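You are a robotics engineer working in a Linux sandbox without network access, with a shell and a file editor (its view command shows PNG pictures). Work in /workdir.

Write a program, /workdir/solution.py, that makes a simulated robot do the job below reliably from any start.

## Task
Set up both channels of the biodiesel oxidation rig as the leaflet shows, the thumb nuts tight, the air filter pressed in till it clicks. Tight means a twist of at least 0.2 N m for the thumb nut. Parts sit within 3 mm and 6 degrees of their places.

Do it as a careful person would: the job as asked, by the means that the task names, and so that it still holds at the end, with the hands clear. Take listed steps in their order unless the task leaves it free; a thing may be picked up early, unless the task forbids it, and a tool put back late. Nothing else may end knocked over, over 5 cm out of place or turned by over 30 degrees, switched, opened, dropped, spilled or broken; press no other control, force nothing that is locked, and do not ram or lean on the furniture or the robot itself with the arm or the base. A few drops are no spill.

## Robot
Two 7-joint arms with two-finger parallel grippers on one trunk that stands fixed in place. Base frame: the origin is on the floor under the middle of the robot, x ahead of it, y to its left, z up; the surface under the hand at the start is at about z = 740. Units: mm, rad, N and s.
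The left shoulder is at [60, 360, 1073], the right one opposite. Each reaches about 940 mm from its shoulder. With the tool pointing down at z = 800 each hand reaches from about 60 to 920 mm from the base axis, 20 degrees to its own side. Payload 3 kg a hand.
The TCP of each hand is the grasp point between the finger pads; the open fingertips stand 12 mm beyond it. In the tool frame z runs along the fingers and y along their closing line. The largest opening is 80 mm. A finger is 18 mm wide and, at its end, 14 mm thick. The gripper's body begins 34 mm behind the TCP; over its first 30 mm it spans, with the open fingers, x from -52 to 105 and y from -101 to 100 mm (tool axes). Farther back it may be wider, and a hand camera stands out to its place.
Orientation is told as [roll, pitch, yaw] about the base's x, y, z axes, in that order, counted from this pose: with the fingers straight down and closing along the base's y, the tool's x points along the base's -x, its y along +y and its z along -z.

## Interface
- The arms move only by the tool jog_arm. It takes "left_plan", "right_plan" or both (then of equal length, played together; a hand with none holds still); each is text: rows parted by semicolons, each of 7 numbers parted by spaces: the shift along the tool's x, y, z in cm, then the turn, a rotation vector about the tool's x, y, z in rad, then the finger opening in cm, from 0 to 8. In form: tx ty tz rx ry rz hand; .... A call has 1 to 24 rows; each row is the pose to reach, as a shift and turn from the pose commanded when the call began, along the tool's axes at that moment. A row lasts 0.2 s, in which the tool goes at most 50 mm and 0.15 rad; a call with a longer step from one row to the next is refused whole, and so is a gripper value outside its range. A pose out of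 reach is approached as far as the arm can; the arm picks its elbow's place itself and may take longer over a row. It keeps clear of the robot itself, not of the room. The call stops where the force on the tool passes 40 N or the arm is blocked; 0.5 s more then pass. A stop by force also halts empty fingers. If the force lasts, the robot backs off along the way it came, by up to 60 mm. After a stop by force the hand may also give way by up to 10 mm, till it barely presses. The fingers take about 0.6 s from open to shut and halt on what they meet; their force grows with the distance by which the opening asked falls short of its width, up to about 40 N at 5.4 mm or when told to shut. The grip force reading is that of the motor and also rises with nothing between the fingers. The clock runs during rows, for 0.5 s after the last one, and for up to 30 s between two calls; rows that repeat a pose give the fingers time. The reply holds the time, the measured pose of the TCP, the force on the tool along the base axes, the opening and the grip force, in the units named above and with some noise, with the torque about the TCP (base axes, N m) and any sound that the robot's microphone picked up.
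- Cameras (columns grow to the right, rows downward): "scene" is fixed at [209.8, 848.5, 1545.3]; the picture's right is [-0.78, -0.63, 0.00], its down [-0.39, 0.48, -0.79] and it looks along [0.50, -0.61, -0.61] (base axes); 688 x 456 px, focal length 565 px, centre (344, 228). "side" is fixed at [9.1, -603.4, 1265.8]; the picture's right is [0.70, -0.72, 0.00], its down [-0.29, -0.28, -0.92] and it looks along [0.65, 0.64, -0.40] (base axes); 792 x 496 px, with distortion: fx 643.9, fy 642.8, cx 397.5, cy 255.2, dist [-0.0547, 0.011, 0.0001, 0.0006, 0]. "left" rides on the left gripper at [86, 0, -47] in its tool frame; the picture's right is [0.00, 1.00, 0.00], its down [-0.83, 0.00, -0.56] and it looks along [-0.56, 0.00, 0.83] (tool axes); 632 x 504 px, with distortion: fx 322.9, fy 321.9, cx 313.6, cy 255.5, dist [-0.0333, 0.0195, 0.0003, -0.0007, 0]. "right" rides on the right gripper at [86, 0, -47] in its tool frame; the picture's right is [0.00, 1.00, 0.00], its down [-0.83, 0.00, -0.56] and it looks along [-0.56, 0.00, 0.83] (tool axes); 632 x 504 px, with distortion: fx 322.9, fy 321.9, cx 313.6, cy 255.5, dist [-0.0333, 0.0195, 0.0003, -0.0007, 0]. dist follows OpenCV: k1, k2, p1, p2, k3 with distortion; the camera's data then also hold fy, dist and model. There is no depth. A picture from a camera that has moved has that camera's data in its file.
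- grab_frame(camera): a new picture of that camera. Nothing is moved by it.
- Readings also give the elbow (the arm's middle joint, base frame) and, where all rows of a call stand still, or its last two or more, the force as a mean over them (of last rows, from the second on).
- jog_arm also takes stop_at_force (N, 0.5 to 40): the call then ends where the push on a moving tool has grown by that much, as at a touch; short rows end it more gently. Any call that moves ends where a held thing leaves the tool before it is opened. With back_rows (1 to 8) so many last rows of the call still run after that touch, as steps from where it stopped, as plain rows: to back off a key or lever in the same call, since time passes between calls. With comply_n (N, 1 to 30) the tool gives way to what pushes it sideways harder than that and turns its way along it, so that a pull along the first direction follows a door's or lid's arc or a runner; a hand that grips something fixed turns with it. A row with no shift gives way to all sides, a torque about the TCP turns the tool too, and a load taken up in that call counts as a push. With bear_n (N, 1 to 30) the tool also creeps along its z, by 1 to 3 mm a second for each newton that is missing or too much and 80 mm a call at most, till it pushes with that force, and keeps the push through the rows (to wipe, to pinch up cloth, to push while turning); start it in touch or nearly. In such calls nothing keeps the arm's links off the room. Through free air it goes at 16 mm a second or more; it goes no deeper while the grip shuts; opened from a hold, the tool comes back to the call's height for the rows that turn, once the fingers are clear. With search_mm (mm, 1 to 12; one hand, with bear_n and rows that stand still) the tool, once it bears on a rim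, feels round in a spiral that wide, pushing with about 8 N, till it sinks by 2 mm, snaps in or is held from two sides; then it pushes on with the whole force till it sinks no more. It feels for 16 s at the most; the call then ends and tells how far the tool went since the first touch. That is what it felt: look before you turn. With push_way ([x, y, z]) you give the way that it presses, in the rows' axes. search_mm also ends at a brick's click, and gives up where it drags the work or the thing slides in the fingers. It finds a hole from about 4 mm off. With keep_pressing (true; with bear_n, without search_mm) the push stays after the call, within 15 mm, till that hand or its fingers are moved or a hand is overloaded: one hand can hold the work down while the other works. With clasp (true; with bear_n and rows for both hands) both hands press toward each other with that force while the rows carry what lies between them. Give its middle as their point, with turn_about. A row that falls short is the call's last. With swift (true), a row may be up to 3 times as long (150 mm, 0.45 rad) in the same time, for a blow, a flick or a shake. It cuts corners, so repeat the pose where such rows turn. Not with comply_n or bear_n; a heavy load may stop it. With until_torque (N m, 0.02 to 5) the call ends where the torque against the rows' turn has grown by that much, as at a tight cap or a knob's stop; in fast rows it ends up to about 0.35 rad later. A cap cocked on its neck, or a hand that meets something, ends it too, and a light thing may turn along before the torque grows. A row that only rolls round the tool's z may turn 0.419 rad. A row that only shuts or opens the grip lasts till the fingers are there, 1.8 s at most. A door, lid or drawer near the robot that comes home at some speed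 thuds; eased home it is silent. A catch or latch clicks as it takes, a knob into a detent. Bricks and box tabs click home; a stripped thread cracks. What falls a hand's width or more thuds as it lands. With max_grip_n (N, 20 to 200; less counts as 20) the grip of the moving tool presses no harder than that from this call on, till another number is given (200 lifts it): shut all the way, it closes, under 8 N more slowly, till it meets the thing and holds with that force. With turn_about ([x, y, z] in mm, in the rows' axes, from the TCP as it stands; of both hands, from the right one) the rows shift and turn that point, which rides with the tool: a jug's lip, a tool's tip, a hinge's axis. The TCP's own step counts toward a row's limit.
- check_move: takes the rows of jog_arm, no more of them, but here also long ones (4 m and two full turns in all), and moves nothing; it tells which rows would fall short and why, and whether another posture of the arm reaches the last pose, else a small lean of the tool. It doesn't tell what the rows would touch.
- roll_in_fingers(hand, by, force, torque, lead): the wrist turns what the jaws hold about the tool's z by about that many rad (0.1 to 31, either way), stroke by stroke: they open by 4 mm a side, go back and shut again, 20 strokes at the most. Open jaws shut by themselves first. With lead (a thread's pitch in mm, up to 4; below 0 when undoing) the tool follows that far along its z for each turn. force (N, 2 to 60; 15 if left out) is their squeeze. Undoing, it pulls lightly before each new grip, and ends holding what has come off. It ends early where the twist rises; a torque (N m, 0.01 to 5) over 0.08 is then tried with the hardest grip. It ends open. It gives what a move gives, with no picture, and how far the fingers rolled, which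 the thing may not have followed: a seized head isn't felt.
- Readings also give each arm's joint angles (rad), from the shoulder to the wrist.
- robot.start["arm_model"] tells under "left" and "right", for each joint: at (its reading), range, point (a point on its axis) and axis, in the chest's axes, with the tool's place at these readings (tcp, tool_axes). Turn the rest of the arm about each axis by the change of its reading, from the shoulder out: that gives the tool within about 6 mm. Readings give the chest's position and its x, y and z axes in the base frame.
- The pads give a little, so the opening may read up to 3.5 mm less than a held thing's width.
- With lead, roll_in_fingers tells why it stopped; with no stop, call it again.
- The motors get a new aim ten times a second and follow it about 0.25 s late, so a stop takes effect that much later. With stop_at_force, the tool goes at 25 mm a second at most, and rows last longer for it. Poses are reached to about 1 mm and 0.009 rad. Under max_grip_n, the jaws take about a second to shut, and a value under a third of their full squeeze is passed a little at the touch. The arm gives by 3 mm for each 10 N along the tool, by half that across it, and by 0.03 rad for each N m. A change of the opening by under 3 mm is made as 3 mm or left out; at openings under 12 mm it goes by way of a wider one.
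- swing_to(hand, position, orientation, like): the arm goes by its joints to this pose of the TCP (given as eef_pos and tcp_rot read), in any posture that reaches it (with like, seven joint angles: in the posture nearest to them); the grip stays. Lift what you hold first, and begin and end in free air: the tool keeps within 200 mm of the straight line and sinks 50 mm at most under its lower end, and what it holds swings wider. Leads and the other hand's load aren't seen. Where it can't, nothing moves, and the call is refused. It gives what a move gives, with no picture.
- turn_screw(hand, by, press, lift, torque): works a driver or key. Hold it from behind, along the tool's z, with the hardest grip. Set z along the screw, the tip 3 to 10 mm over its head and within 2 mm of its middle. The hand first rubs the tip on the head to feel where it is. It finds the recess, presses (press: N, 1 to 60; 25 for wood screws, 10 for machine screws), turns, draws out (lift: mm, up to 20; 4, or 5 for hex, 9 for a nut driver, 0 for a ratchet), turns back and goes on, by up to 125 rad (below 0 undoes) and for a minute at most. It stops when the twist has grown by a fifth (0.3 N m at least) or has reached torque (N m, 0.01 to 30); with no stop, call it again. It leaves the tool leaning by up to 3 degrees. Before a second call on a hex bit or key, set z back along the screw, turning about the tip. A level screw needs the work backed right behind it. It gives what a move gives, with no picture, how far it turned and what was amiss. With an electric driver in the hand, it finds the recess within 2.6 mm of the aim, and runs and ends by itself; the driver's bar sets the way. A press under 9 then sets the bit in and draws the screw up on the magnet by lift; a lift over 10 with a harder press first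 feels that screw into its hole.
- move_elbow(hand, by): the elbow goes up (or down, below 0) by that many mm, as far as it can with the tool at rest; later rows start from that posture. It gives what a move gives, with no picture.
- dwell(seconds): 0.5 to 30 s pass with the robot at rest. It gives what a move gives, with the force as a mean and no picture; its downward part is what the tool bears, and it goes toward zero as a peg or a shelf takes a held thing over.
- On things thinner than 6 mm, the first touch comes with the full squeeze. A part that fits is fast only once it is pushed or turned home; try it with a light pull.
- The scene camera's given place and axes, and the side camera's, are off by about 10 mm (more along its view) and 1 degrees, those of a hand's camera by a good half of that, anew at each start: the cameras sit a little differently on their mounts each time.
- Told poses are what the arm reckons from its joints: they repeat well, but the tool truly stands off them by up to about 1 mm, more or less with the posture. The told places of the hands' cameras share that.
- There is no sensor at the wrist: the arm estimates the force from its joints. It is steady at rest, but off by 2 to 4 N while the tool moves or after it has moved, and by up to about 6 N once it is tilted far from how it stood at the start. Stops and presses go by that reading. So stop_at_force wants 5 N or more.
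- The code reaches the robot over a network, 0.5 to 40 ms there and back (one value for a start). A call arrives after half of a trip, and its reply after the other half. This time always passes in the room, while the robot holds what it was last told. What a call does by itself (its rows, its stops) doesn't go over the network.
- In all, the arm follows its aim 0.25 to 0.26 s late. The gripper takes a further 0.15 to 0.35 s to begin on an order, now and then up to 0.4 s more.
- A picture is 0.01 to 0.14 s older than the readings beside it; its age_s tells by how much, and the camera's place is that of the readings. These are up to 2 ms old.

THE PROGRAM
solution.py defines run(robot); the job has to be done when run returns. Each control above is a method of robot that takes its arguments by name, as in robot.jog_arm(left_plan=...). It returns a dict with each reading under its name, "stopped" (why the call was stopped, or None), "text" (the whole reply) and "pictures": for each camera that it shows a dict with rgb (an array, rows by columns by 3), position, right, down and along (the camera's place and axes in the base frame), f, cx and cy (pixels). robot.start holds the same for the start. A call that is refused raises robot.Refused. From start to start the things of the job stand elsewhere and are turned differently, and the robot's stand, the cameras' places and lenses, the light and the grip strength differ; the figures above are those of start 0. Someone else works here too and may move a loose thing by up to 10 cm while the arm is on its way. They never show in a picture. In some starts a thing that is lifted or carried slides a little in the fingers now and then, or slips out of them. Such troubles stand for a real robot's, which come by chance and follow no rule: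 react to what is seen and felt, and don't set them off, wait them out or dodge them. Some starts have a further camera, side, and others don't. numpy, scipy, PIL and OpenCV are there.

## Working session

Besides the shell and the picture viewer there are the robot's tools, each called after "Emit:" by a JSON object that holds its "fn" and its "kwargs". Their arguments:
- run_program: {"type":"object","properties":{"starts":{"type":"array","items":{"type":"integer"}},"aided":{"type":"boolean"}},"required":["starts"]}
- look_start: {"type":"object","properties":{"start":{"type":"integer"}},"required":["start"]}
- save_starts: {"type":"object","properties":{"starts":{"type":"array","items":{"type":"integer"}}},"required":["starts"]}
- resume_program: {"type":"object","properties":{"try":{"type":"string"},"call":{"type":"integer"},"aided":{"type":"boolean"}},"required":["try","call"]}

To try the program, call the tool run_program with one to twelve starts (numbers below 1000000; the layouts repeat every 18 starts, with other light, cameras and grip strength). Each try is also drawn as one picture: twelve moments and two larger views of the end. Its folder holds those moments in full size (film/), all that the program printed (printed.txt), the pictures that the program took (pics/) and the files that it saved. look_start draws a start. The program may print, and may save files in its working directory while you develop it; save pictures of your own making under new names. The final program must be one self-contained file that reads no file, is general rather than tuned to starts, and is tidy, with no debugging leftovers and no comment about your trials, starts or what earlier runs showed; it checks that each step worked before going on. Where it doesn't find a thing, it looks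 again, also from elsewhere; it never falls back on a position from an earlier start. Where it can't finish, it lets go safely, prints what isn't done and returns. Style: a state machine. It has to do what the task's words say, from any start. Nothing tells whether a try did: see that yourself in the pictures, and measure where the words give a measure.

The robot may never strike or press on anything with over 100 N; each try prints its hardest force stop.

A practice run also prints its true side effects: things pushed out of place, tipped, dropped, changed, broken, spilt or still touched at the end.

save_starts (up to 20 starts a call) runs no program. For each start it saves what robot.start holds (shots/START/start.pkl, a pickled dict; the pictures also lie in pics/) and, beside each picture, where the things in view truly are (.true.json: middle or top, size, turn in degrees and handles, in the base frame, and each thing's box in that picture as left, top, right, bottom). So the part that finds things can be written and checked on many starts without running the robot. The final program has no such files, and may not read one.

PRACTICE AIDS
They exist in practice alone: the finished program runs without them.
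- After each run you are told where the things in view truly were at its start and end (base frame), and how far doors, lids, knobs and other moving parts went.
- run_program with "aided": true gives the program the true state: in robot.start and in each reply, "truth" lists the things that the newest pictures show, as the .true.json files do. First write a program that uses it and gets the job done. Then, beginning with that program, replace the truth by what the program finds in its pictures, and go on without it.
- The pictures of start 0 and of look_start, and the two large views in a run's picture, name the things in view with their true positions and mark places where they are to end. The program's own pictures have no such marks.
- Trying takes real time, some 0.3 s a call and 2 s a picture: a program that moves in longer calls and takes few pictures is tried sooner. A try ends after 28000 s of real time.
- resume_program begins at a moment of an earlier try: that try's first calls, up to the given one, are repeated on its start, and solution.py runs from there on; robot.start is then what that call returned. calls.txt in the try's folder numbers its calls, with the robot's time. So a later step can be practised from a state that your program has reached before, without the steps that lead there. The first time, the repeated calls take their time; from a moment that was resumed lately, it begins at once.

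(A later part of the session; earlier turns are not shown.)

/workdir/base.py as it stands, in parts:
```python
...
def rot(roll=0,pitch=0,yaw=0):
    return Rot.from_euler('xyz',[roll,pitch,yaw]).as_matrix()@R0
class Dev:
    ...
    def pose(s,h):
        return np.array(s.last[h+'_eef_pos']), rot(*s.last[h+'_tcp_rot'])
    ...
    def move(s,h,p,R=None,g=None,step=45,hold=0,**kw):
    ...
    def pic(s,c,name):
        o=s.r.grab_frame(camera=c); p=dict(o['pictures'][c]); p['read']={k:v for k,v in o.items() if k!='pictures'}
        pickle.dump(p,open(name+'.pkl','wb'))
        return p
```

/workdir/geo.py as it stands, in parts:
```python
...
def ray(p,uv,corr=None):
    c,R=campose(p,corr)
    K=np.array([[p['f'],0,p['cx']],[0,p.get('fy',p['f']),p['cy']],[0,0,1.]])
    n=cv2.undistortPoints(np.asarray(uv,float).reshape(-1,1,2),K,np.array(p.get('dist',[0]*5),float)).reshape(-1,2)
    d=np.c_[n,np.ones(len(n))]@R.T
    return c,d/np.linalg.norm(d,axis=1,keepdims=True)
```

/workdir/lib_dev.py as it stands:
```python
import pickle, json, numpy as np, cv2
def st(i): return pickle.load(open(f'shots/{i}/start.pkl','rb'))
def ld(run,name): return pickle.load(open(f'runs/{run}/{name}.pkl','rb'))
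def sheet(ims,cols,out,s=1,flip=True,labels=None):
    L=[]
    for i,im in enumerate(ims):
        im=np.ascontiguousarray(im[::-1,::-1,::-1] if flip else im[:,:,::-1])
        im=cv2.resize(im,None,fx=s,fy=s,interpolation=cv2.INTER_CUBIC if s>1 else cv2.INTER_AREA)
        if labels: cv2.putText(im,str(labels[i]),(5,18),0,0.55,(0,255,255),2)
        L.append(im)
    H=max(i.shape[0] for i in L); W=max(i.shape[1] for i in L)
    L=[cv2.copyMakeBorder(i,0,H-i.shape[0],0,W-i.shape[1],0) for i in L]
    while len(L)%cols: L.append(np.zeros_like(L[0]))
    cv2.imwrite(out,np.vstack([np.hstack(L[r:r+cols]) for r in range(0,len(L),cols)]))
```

```bash
cd /workdir; cat > tri.py <<'E'
from lib_dev import *
from geo import *
r='003_start13'
C={'L':np.load('corr_L.npy'),'R':np.load('corr_R.npy')}
def tri(name,**obs):
    A=np.zeros((3,3)); b=np.zeros(3); L=[]
    for n,(x,y) in obs.items():
        x%=948; y%=756
        uv=(631-(x/1.5-.167),503-(y/1.5-.167))
        c,d=ray(ld(r,n),uv,C[n[0]]); d=d[0]
        M=np.eye(3)-np.outer(d,d); A+=M; b+=M@c; L.append((M,c))
    X=np.linalg.solve(A,b); print(name,X.round(1),[round(float(np.linalg.norm(M@(X-c))),1) for M,c in L])
tri('air',L05=(453,387),L08=(1567,153),L10=(455,1113),L24=(1290,1082))
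tri('probe',L05=(446,588),L08=(1571,332),L10=(446,1213),L24=(1445,1081))
tri('wellA',L05=(349,492),L08=(1481,254),L10=(358,1163))
tri('wellB',L05=(552,492),L10=(544,1162),L24=(1381,1030))
tri('portA',L05=(332,247),L10=(376,945),L24=(1226,1010))
tri('portB',L05=(548,245),L10=(526,945),L24=(1259,907))
tri('postA',L05=(121,352),L08=(1394,156),L24=(1342,1075))
tri('postAsh',L05=(180,402),L10=(249,1008),L24=(1352,1120))
tri('postB',L05=(739,351),L24=(1371,836))
tri('corner FL',L05=(8,655),L08=(1248,378),L10=(10,1250),L24=(1509,1388))
tri('corner FR',L05=(886,655),L10=(880,1248))
tri('corner BL',L08=(1252,117),L24=(1185,1386))
tri('dark FL',L05=(228,654),L08=(1410,379),L10=(227,1251),L24=(1495,1205))
tri('dark FR',L05=(665,654),L08=(1728,376),L10=(662,1251),L24=(1480,993))
tri('dark BL',L05=(301,355),L08=(1410,115),L10=(322,1100),L24=(1226,1205))
tri('nut1',L08=(1446,542),L24=(1639,1202),L21=(1600,1056))
tri('nut2',L08=(1584,504),L24=(1579,1098),L21=(1780,1034))
tri('cov boss',L08=(1131,536),L20=(507,1049),L21=(1108,1032),L02=(191,484))
tri('cov ear',L08=(1187,543),L20=(598,1081),L21=(1182,1057),L02=(167,545))
tri('cov el',L08=(1103,524),L20=(442,1069),L21=(1065,1050),L02=(219,451))
tri('head ear',L08=(1279,542),L20=(759,1079),L21=(1328,1054),L24=(1688,1384))
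tri('head mid',L08=(1323,516),L20=(811,1064),L21=(1404,1042),L24=(1645,1329))
tri('head end',L08=(1345,504),L20=(834,1058),L21=(1437,1037),L24=(1626,1304))
tri('lance1 foot',L02=(552,519),L13=(1532,501))
tri('lance2 foot',L02=(545,430),L13=(1424,501))
tri('lance1 collar',L02=(590,447),L13=(1545,327))
tri('lance1 collar2',L02=(750,450),L13=(1519,297))
tri('lance1 tip2',L02=(728,470),L13=(1519,330))
tri('rackL FR',L02=(517,562),L13=(1589,528))
tri('rackL FL',L02=(504,229),L13=(1034,528))
tri('rackL BR',L02=(702,562),L13=(1547,430))
tri('rackR FL',R00=(141,465),R04=(1077,420),R06=(424,997),R03=(1172,1014))
tri('rackR FR',R00=(824,463),R04=(1783,417),R03=(1687,1010))
tri('rackR BL',R00=(219,270),R03=(1178,818))
tri('el1',R00=(134,313),R04=(1140,245),R06=(461,934))
tri('el2',R00=(338,313),R04=(1310,243),R06=(458,1029),R03=(1317,906))
tri('probe',R00=(554,355),R04=(1496,302),R06=(455,1210),R03=(1488,930))
tri('filter',R00=(785,319),R04=(1683,250),R06=(443,1442))
tri('br1 footL',R00=(261,292),R04=(1233,338),R03=(1227,846))
tri('br1 footR',R00=(409,292),R04=(1364,338),R03=(1362,846),R06=(592,1128))
E
python3 tri.py
```

```text
air [776.   51.4 795.2] [0.2, 0.3, 0.2, 0.4]
probe [688.1  51.5 795.3] [0.2, 0.1, 0.4, 0.4]
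wellA [725.9  93.6 794. ] [0.5, 0.3, 0.2]
wellB [726.    9.2 794.3] [0.6, 0.1, 0.6]
portA [775.4  86.3 881.6] [0.1, 0.4, 0.4]
portB [776.1  16.8 881.3] [0.2, 0.3, 0.2]
postA [725.8 128.6 891.9] [0.3, 0.4, 0.2]
postAsh [726.2 127.6 865.5] [0.6, 0.8, 0.5]
postB [725.3 -24.4 892.8] [0.5, 0.5]
corner FL [667.1 205.3 793.7] [1.0, 0.5, 1.1, 0.6]
corner FR [ 666.4 -100.1  795.5] [0.1, 0.1]
corner BL [794.6 205.2 795.7] [0.2, 0.2]
dark FL [666.4 127.4 794.5] [0.3, 0.8, 0.7, 0.1]
dark FR [665.6 -23.6 795.6] [1.4, 1.4, 0.2, 2.3]
dark BL [795.2 128.  795. ] [0.7, 0.3, 1.7, 0.8]
nut1 [577.  108.8 753.9] [1.0, 1.4, 0.6]
nut2 [597.9  33.1 754.6] [0.6, 0.8, 0.3]
cov boss [582.  280.3 762.5] [0.2, 0.4, 0.2, 0.5]
cov ear [575.8 253.  754.9] [0.6, 0.2, 0.1, 0.6]
cov el [586.  301.1 754.7] [0.4, 0.1, 0.1, 0.3]
head ear [577.4 202.1 754.8] [0.4, 0.4, 0.7, 1.0]
head mid [591.5 177.2 754.6] [0.5, 0.2, 0.3, 0.6]
head end [598.1 165.  754.4] [0.5, 0.3, 0.4, 0.5]
lance1 foot [754.3 258.9 781.5] [0.4, 0.4]
lance2 foot [754.2 301.1 781.9] [0.4, 0.4]
lance1 collar [757.1 259.5 851.6] [0.1, 0.1]
lance1 collar2 [806.7 259.4 850.4] [0.2, 0.2]
lance1 tip2 [806.  258.7 835.6] [0.1, 0.1]
rackL FR [738.8 241.3 781.1] [0.4, 0.4]
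rackL FL [738.1 444.3 781.8] [0.4, 0.4]
rackL BR [813.5 240.6 781.1] [0.6, 0.6]
rackR FL [ 736.8 -139.7  781. ] [0.3, 0.5, 0.5, 0.4]
rackR FR [ 737.  -348.6  781.7] [0.4, 0.1, 0.4]
rackR BL [ 817.9 -141.   783.7] [0.3, 0.3]
el1 [ 756.7 -158.8  828.9] [0.5, 0.3, 0.4]
el2 [ 756.5 -209.6  829. ] [0.6, 0.4, 0.5, 0.4]
probe [ 756.4 -264.4  811.6] [0.6, 0.8, 1.0, 0.5]
filter [ 756.4 -319.4  826.9] [0.4, 0.4, 0.4]
br1 footL [ 805.1 -161.9  784.6] [0.7, 0.3, 0.4]
br1 footR [ 806.  -217.3  783.7] [0.4, 0.4, 0.8, 0.9]
```

```bash
cd /workdir; cat > t3.py <<'E'
def run(robot):
    D=Dev(robot)
    Rr=Rot.from_euler('z',1.57).as_matrix()@rot(0,-0.97,0)
    D.move('right',(560,-130,1100),Rr,hold=1)
    k=0
    for pos,R,g in [((560,170,1020),rot(),8),((560,170,1020),rot(),0),((560,120,1020),rot(0,0,-1.57),8),((560,120,1020),rot(0,0,-1.57),2),((560,100,1020),rot(0,0,1.0),2),((560,100,1020),rot(0,0,1.57),2)]:
        D.move('left',pos,R,g,hold=3)
        D.pic('right','H%02d'%k); D.pic('left','G%02d'%k); k+=1
E
cat base.py t3.py > solution.py
```

```text
(no output)
```

Emit:
{"fn": "run_program", "kwargs": {"starts": [13]}}

```text
start 13: the program ran to its end; ended at 21 s after 19 calls; force stops 0; side effects: none; picture: runs/004_start13/film.png
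truly, at the start (base frame, mm): heat sleeve middle [665.0, 243.0, 769.0], turned -82.0 degrees; reaction tube middle [775.0, 407.0, 806.0], turned -90.0 degrees; measuring cup middle [671.0, 421.0, 775.0], turned -60.0 degrees; cup cover middle [581.0, 280.0, 752.0], turned -102.0 degrees; tube head middle [587.0, 181.0, 747.0], turned 119.0 degrees; air lance middle [780.0, 300.0, 817.0], turned 0.0 degrees; electrode middle [757.0, -160.0, 788.0], turned -90.0 degrees; vapour bridge middle [807.0, -190.0, 796.0], turned -90.0 degrees; heat sleeve middle [685.0, -133.0, 769.0], turned -97.0 degrees; reaction tube middle [775.0, 347.0, 806.0], turned -90.0 degrees; measuring cup middle [603.0, -292.0, 775.0], turned -99.0 degrees; cup cover middle [599.0, -190.0, 752.0], turned 113.0 degrees; tube head middle [557.0, -94.0, 747.0], turned -74.0 degrees; air lance middle [780.0, 258.0, 817.0], turned 0.0 degrees; electrode middle [757.0, -210.0, 788.0], turned -90.0 degrees; vapour bridge middle [807.0, -290.0, 796.0], turned -90.0 degrees
truly, at the end (base frame, mm): heat sleeve middle [665.0, 243.0, 769.0], turned -82.0 degrees; reaction tube middle [775.0, 407.0, 806.0], turned -90.0 degrees; measuring cup middle [671.0, 421.0, 775.0], turned -60.0 degrees; cup cover middle [581.0, 280.0, 752.0], turned -102.0 degrees; tube head middle [587.0, 181.0, 747.0], turned 119.0 degrees; air lance middle [780.0, 300.0, 817.0], turned 0.0 degrees; electrode middle [757.0, -160.0, 788.0], turned -90.0 degrees; vapour bridge middle [807.0, -190.0, 796.0], turned -90.0 degrees; heat sleeve middle [685.0, -133.0, 769.0], turned -97.0 degrees; reaction tube middle [775.0, 347.0, 806.0], turned -90.0 degrees; measuring cup middle [603.0, -292.0, 775.0], turned -99.0 degrees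; cup cover middle [599.0, -190.0, 752.0], turned 113.0 degrees; tube head middle [557.0, -94.0, 747.0], turned -74.0 degrees; air lance middle [780.0, 258.0, 817.0], turned 0.0 degrees; electrode middle [757.0, -210.0, 788.0], turned -90.0 degrees; vapour bridge middle [807.0, -290.0, 796.0], turned -90.0 degrees
t 3.4 right [559.8, -129.7, 1100.3] [0.0, -0.972, 1.573] F [-3.0, 0.8, -0.5] T [-0.11, -0.28, 0.0] gap 80.0 0.1 stop None [] []
t 5.3 left [559.6, 170.3, 1020.2] [0.0, 0.0, 0.0] F [0.6, -0.7, 0.5] T [0.02, -0.12, 0.02] gap 80.0 0.1 stop None [] []
t 7.9 left [560.1, 169.8, 1019.9] [0.0, 0.0, 0.0] F [0.2, -1.3, 0.3] T [0.04, -0.19, 0.0] gap 0.0 23.0 stop None [] []
t 11.5 left [560.1, 120.2, 1019.7] [0.002, -0.002, -1.568] F [-0.4, 0.2, 0.2] T [-0.22, -0.12, 0.16] gap 80.0 0.0 stop None [] []
t 13.4 left [560.1, 120.4, 1019.9] [-0.002, 0.004, -1.576] F [-0.1, -0.1, 0.0] T [-0.19, -0.12, 0.15] gap 20.4 0.1 stop None [] []
t 18.4 left [559.9, 99.8, 1020.3] [-0.002, 0.0, 1.004] F [0.7, 0.4, 0.6] T [-0.13, 0.06, 0.09] gap 20.4 0.0 stop None [] []
t 20.6 left [559.8, 99.8, 1020.2] [-0.002, 0.0, 1.571] F [0.6, 0.6, 0.8] T [-0.2, -0.02, 0.05] gap 20.4 0.0 stop None [] []
```

```bash
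cd /workdir; python3 -c "
from lib_dev import *
r='004_start13'
sheet([ld(r,n)['rgb'] for n in ('H00','H02','H03','G01')],2,'v/a.png',1.4)
"
```

```text
(no output)
```

View /workdir/v/a.png

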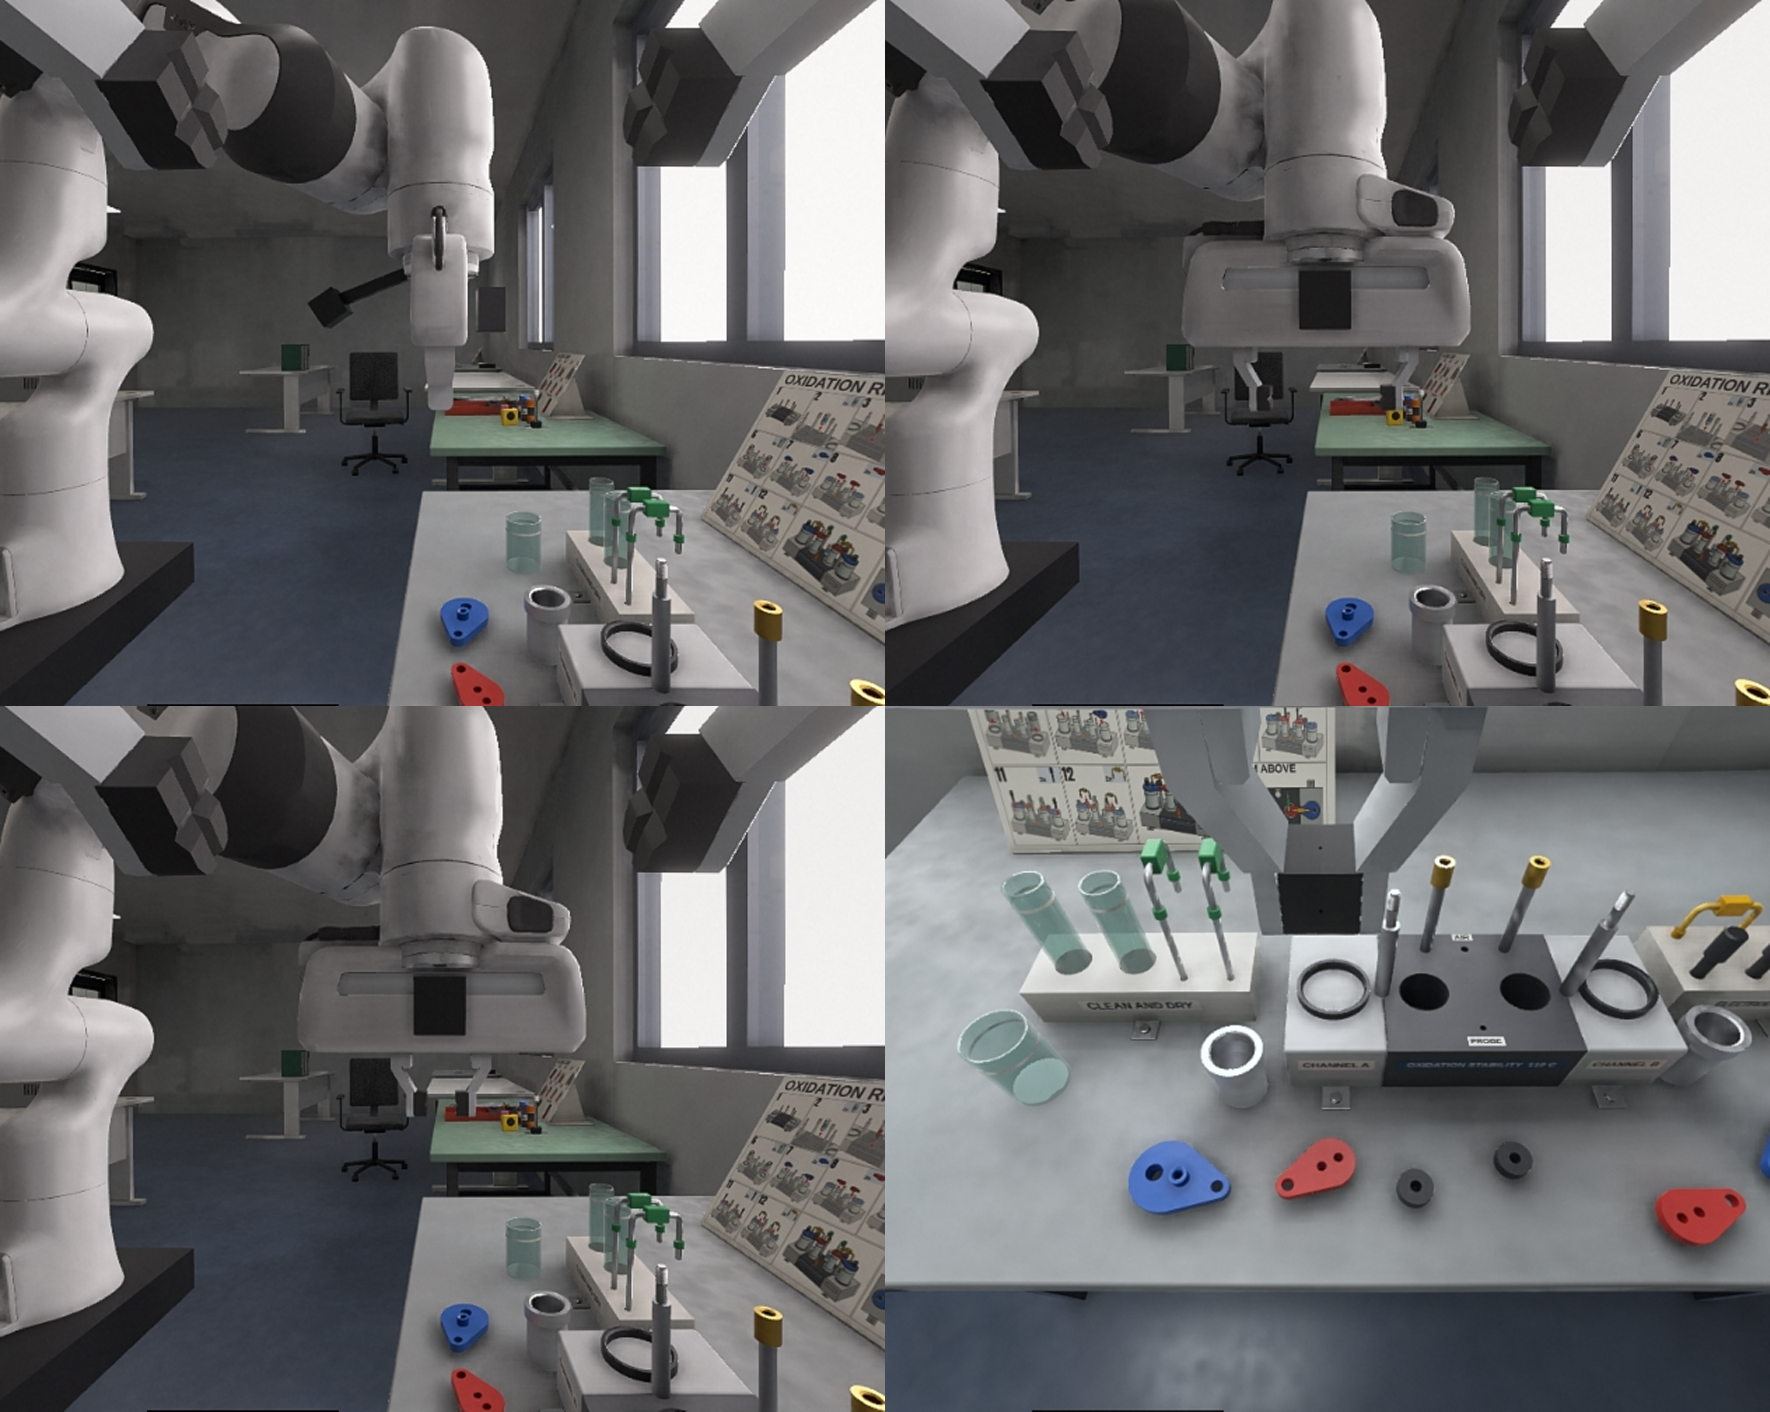

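```bash
cd /workdir; cat > t4.py <<'E'
def run(robot):
    D=Dev(robot)
    np.set_printoptions(precision=2,suppress=True)
    h='left'
    P,R=D.pose(h)
    def go(p,Rn=None,hold=0,g=8,n=None,**kw):
        nonlocal P,R
        Rn=R if Rn is None else Rn
        d=R.T@(np.array(p,float)-P); rv=Rot.from_matrix(R.T@Rn).as_rotvec()
        n=n or int(max(1,np.ceil(np.linalg.norm(d)/45),np.ceil(np.linalg.norm(rv)/0.14)))
        rows=[list(d*k/n/10)+list(rv*k/n)+[g] for k in range(1,n+1)]; rows+=[rows[-1]]*hold
        o=D.last=robot.jog_arm(**{h+'_plan':';'.join(' '.join('%.5f'%x for x in r) for r in rows)},**kw)
        P,R=np.array(p,float),Rn
        m,Rm=D.pose(h)
        print(o['time_s'],P,'err',m-P,Rot.from_matrix(Rm@R.T).as_rotvec()*1000,'F',o[h+'_force'],o['stopped'])
        return o
    def dw():
        o=D.last=robot.dwell(seconds=0.5); m,Rm=D.pose(h)
        print('  dwell',m-P,Rot.from_matrix(Rm@R.T).as_rotvec()*1000,o[h+'_force'])
    go((700,180,950),rot())
    for i in range(3): dw()
    for i in range(3): print(robot.grab_frame(camera=h)['pictures'][h]['position'])
    for i in range(5): go(P+(0.4,0,0))
    for i in range(5): go(P+(0,0.4,0))
    for i in range(4): go(P+(0,0,-10))
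    for i in range(3): go(P+(-0.4,-0.4,0))
    go((600,180,950)); dw(); go((700,180,950)); dw(); go((700,80,950));dw(); go((700,180,950),hold=2);dw()
    go((690,180,830),g=0,hold=3)
    o=go((690,180,795),g=0,n=7,stop_at_force=6); print(o['text'][:700]); dw(); dw()
    go(P+(0,0,20),g=0); dw()
    P,R=D.pose(h)
    o=go(P,g=0,hold=8,bear_n=10); print(o['text'][:700]); dw();dw()
    go(P+(0,0,20),g=0); dw()
    P,R=D.pose(h)
    o=go(P,g=0,hold=3,bear_n=10,search_mm=3); print(o['text'][:900]); dw();dw()
    go(P+(0,0,20),g=0); dw()
    P,R=D.pose(h)
    o=go(P+(0,0,-28),g=0,n=6); dw();dw()
    go(P+(0,0,50),g=0); dw()
E
cat base.py t4.py > solution.py
```

```text
(no output)
```

Emit:
{"fn": "run_program", "kwargs": {"starts": [13]}}

```text
start 13: the program ran to its end; ended at 60 s after 53 calls; force stops 0; side effects: none; picture: runs/005_start13/film.png
truly, at the start (base frame, mm): heat sleeve middle [665.0, 243.0, 769.0], turned -82.0 degrees; reaction tube middle [775.0, 407.0, 806.0], turned -90.0 degrees; measuring cup middle [671.0, 421.0, 775.0], turned -60.0 degrees; cup cover middle [581.0, 280.0, 752.0], turned -102.0 degrees; tube head middle [587.0, 181.0, 747.0], turned 119.0 degrees; air lance middle [780.0, 300.0, 817.0], turned 0.0 degrees; electrode middle [757.0, -160.0, 788.0], turned -90.0 degrees; vapour bridge middle [807.0, -190.0, 796.0], turned -90.0 degrees; heat sleeve middle [685.0, -133.0, 769.0], turned -97.0 degrees; reaction tube middle [775.0, 347.0, 806.0], turned -90.0 degrees; measuring cup middle [603.0, -292.0, 775.0], turned -99.0 degrees; cup cover middle [599.0, -190.0, 752.0], turned 113.0 degrees; tube head middle [557.0, -94.0, 747.0], turned -74.0 degrees; air lance middle [780.0, 258.0, 817.0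], turned 0.0 degrees; electrode middle [757.0, -210.0, 788.0], turned -90.0 degrees; vapour bridge middle [807.0, -290.0, 796.0], turned -90.0 degrees
truly, at the end (base frame, mm): heat sleeve middle [665.0, 243.0, 769.0], turned -82.0 degrees; reaction tube middle [775.0, 407.0, 806.0], turned -90.0 degrees; measuring cup middle [671.0, 421.0, 775.0], turned -60.0 degrees; cup cover middle [581.0, 280.0, 752.0], turned -102.0 degrees; tube head middle [587.0, 181.0, 747.0], turned 119.0 degrees; air lance middle [780.0, 300.0, 817.0], turned 0.0 degrees; electrode middle [757.0, -160.0, 788.0], turned -90.0 degrees; vapour bridge middle [807.0, -190.0, 796.0], turned -90.0 degrees; heat sleeve middle [685.0, -133.0, 769.0], turned -97.0 degrees; reaction tube middle [775.0, 347.0, 806.0], turned -90.0 degrees; measuring cup middle [603.0, -292.0, 775.0], turned -99.0 degrees; cup cover middle [599.0, -190.0, 752.0], turned 113.0 degrees; tube head middle [557.0, -94.0, 747.0], turned -74.0 degrees; air lance middle [780.0, 258.0, 817.0], turned 0.0 degrees; electrode middle [757.0, -210.0, 788.0], turned -90.0 degrees; vapour bridge middle [807.0, -290.0, 796.0], turned -90.0 degrees
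angles: [0.206, 0.674, 0.077, 1.791, -0.075, 0.677, 0.325]
left_elbow: [314.9, 300.0, 1269.0]
right_eef_pos: [505.8, -166.5, 1083.2]
right_tcp_rot: [0.0, 0.0, 0.0]
right_force: [0.5, -1.2, 0.7]
right_mean force: [0.43, -1.15, 0.66]
right_wrist_torque: [-0.13, -0.15, 0.02]
right_finger_gap: 80.0
right_grasp_force: 0.1
right_joint angles: [0.309, -0.192, 0.096, 2.255, 0.021, 1.079, 0.393]
right_elbow: [76.9, -345.9, 1398.9]
left joints allow a turn about t
  dwell [  0.    0.1 -19.9] [ 0. -3.  0.] [-2.5, -0.1, 7.4]
  dwell [  0.    0.1 -19.9] [ 0. -3.  0.] [-2.3, -0.2, 7.8]
38.7 [689.8 180.1 855.3] err [ -0.3   0.3 -23.1] [ 0. -2.  0.] F [1.4, -0.7, 1.1] None
  dwell [ -0.3   0.2 -23.3] [0. 0. 0.] [1.4, -0.5, 0.7]
50.8 [689.5 180.3 832. ] err [ -7.   -0.8 -24.6] [ -1.99   2.01 -12.  ] F [0.2, -0.1, 1.5] stopped in row 4 (left hand): it sank and bears again, or is held from two sides; the commanded pose is now the measured one
time_s: 50.8
left_eef_pos: [682.5, 179.5, 807.4]
left_tcp_rot: [-0.002, 0.002, -0.012]
left_force: [0.2, -0.1, 1.5]
left_mean force: [0.17, 0.4, 7.85]
left_wrist_torque: [-0.08, -0.19, 0.13]
left_finger_gap: 0.0
left_grasp_force: 23.4
left_joint angles: [0.208, 0.674, 0.077, 1.815, -0.075, 0.656, 0.316]
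left_elbow: [313.9, 299.9, 1269.1]
right_eef_pos: [506.0, -166.4, 1083.1]
right_tcp_rot: [0.0, 0.0, 0.0]
right_force: [0.5, -0.8, 2.3]
right_mean force: [1.07, -0.79, 1.03]
right_wrist_torque: [-0.17, -0.13, 0.0]
right_finger_gap: 80.0
right_grasp_force: 0.0
right_joint angles: [0.309, -0.192, 0.096, 2.255, 0.021, 1.079, 0.393]
right_elbow: [76.9, -345.9, 1398.9]
left joints allow a turn about the tool's z of: [4.538, -2.269]
the left tool went since the first touch: [-7.1, -0.6, -7.9]
chest position: [-0.0, -0.0, 1073.1]
chest axes: [[1.0, 0.0, 0.0], [0.0, 1.0, 0.0], [0.0, 0.0, 1.0]]
sto
  dwell [ -6.9  -0.9 -24.6] [ -3.99   2.02 -12.  ] [0.4, -0.1, 1.0]
  dwell [ -6.9  -0.9 -24.6] [ -3.99   2.02 -12.  ] [0.4, -0.2, 0.8]
53.6 [689.5 180.3 852. ] err [ -7.3  -0.5 -25. ] [ -3.99   2.02 -12.  ] F [0.5, -1.1, 0.0] None
  dwell [ -7.1  -0.5 -24.7] [ -3.99   2.02 -12.  ] [0.2, -1.1, 0.9]
56.3 [682.4 179.8 799.3] err [ 0.5 -0.2  8. ] [ 1.98 -2.02 -0.  ] F [-7.5, 1.2, 16.6] None
  dwell [ 0.5 -0.2  8. ] [ 3.98 -2.05 -0.  ] [-7.7, 1.4, 17.0]
  dwell [ 0.5 -0.2  8. ] [ 3.98 -2.05 -0.  ] [-7.6, 1.4, 17.0]
59.3 [682.4 179.8 849.3] err [-0.1 -0.3  0.3] [-0.02 -2.    0.  ] F [0.4, -0.1, 0.1] None
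  dwell [-0.1 -0.2  0.1] [0. 0. 0.] [-0.1, -0.3, 0.6]
```

```bash
cd /workdir; grep -v -E '^(right_|left_(j|e|g|fi|t))|^chest' runs/005_start13/printed.txt | cut -c1-260 | head -62
```

```text
1.6 [700. 180. 950.] err [ 0.  -0.5  0.5] [ 2. -0. -2.] F [0.5, -0.7, 0.6] None
  dwell [-0.1  0.1  0. ] [ 0.  0. -2.] [1.3, -1.1, 1.1]
  dwell [-0.1  0.1  0. ] [ 0.  0. -2.] [1.3, -1.4, 1.2]
  dwell [-0.1  0.1  0. ] [ 0.  0. -2.] [1.2, -1.3, 1.1]
[615.3 181.7 997.1]
[615.3 181.7 997.1]
[615.3 181.7 997.1]
5.5 [700.4 180.  950. ] err [-0.5  0.1  0. ] [ 0.  0. -2.] F [1.1, -1.2, 1.1] None
6.2 [700.8 180.  950. ] err [-0.1 -0.4  0.1] [0. 0. 0.] F [1.4, -1.3, 1.3] None
7.0 [701.2 180.  950. ] err [ 0.   0.2 -0.1] [0. 0. 0.] F [0.4, -1.3, 0.5] None
7.7 [701.6 180.  950. ] err [-0.4  0.2 -0.1] [ 0.  0. -2.] F [0.2, -1.4, 0.5] None
8.4 [702. 180. 950.] err [-0.8  0.2 -0.1] [ 0.  0. -2.] F [0.3, -1.4, 0.5] None
9.2 [702.  180.4 950. ] err [-0.8 -0.2 -0.1] [ 0.  0. -2.] F [0.4, -1.3, 0.6] None
9.9 [702.  180.8 950. ] err [0.1 0.1 0. ] [0. 0. 0.] F [0.6, -1.5, 0.5] None
10.6 [702.  181.2 950. ] err [ 0.1 -0.3  0. ] [ 0.  0. -2.] F [0.8, -1.5, 0.2] None
11.3 [702.  181.6 950. ] err [ 0.1 -0.7  0. ] [ 0.  0. -2.] F [0.5, -1.5, 0.4] None
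12.1 [702. 182. 950.] err [-0.2  0.6  0.1] [0. 0. 0.] F [0.7, -1.1, 0.1] None
12.8 [702. 182. 940.] err [-0.2  0.3  0.3] [ 0.  0. -2.] F [0.2, 0.1, 1.1] None
13.5 [702. 182. 930.] err [-0.1  0.4  0.6] [ 0.  0. -2.] F [-0.1, -0.4, 0.6] None
14.3 [702. 182. 920.] err [ 0.  -0.   0.3] [ 0.  0. -2.] F [0.9, -0.7, 0.6] None
15.0 [702. 182. 910.] err [-0.6  0.7 -0.2] [ 0.  0. -2.] F [0.6, -0.7, 0.9] None
15.7 [701.6 181.6 910. ] err [-0.6  0.4 -0.3] [ 0.  0. -2.] F [0.1, -0.4, 0.4] None
16.5 [701.2 181.2 910. ] err [-0.1  0.9 -0.2] [ 0.  0. -2.] F [0.3, -0.3, 0.3] None
17.2 [700.8 180.8 910. ] err [-0.6  0.2 -0.2] [ 0.  0. -2.] F [0.3, -0.7, 0.8] None
18.3 [600. 180. 950.] err [-0.3  0.5 -0.5] [ 0. -4.  0.] F [0.0, -0.2, 0.1] None
  dwell [-0.1  0.4  0. ] [ 0.  0. -2.] [0.0, -0.2, 0.7]
20.5 [700. 180. 950.] err [-0.1  0.4 -0.1] [ 0.  3. -2.] F [0.0, -0.2, 0.5] None
  dwell [-0.5  0.5 -0.2] [ 0.  0. -2.] [0.3, -0.4, 0.1]
22.6 [700.  80. 950.] err [-0.5 -0.1  0.3] [2. 0. 0.] F [1.0, -0.6, 0.0] None
  dwell [-0.1  0.3 -0.2] [0. 0. 0.] [0.8, -0.6, 0.3]
25.2 [700. 180. 950.] err [-0.6  0.   0.1] [ 0.  0. -2.] F [1.4, -1.2, 0.0] None
  dwell [-0.5  0.1  0.1] [ 0.  0. -2.] [1.2, -1.0, 0.0]
28.0 [690. 180. 830.] err [ 0.1 -0.1  0.3] [0. 4. 0.] F [0.7, -0.9, 0.5] None
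29.5 [690. 180. 795.] err [ 0.2  0.2 20.4] [0. 4. 0.] F [0.1, -0.7, 1.1] stopped in row 5 (left hand): the force on the tool changed by as much as was asked; the commanded pose now lies on the row's line, as far along as the tool got
time_s: 29.5
left_force: [0.1, -0.7, 1.1]
left_wrist_torque: [-0.14, 0.09, 0.08]
left joints allow a turn about the tool's z of: [4.538, -2.269]
  dwell [ 0.2  0.2 20.4] [0. 4. 0.] [0.1, -0.6, 1.3]
  dwell [ 0.2  0.2 20.4] [0. 4. 0.] [0.2, -0.6, 1.1]
32.4 [690. 180. 815.] err [-0.6  0.4 20.4] [0. 0. 0.] F [1.3, 0.5, 0.4] None
  dwell [-0.2  0.1 20.3] [0. 0. 0.] [1.8, 0.3, 0.5]
35.7 [689.8 180.1 835.3] err [  0.    0.1 -19.9] [ 0. -3.  0.] F [-2.6, 0.0, 7.7] None
time_s: 35.7
left_force: [-2.6, 0.0, 7.7]
left_mean force: [0.11, -0.11, 3.09]
left_wrist_torque: [0.04, -0.03, 0.12]
left joints allow a turn about t
  dwell [  0.    0.1 -19.9] [ 0. -3.  0.] [-2.5, -0.1, 7.4]
  dwell [  0.    0.1 -19.9] [ 0. -3.  0.] [-2.3, -0.2, 7.8]
38.7 [689.8 180.1 855.3] err [ -0.3   0.3 -23.1] [ 0. -2.  0.] F [1.4, -0.7, 1.1] None
  dwell [ -0.3   0.2 -23.3] [0. 0. 0.] [1.4, -0.5, 0.7]
50.8 [689.5 180.3 832. ] err [ -7.   -0.8 -24.6] [ -1.99   2.01 -12.  ] F [0.2, -0.1, 1.5] stopped in row 4 (left hand): it sank and bears again, or is held from two sides; the commanded pose is now the measured one
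time_s: 50.8
left_force: [0.2, -0.1, 1.5]
left_mean force: [0.17, 0.4, 7.85]
left_wrist_torque: [-0.08, -0.19, 0.13]
left joints allow a turn about the tool's z of: [4.538, -2.269]
the left tool went since the first touch: [-7.1, -0.6, -7.9]
sto
  dwell [ -6.9  -0.9 -24.6] [ -3.99   2.02 -12.  ] [0.4, -0.1, 1.0]
  dwell [ -6.9  -0.9 -24.6] [ -3.99   2.02 -12.  ] [0.4, -0.2, 0.8]
```

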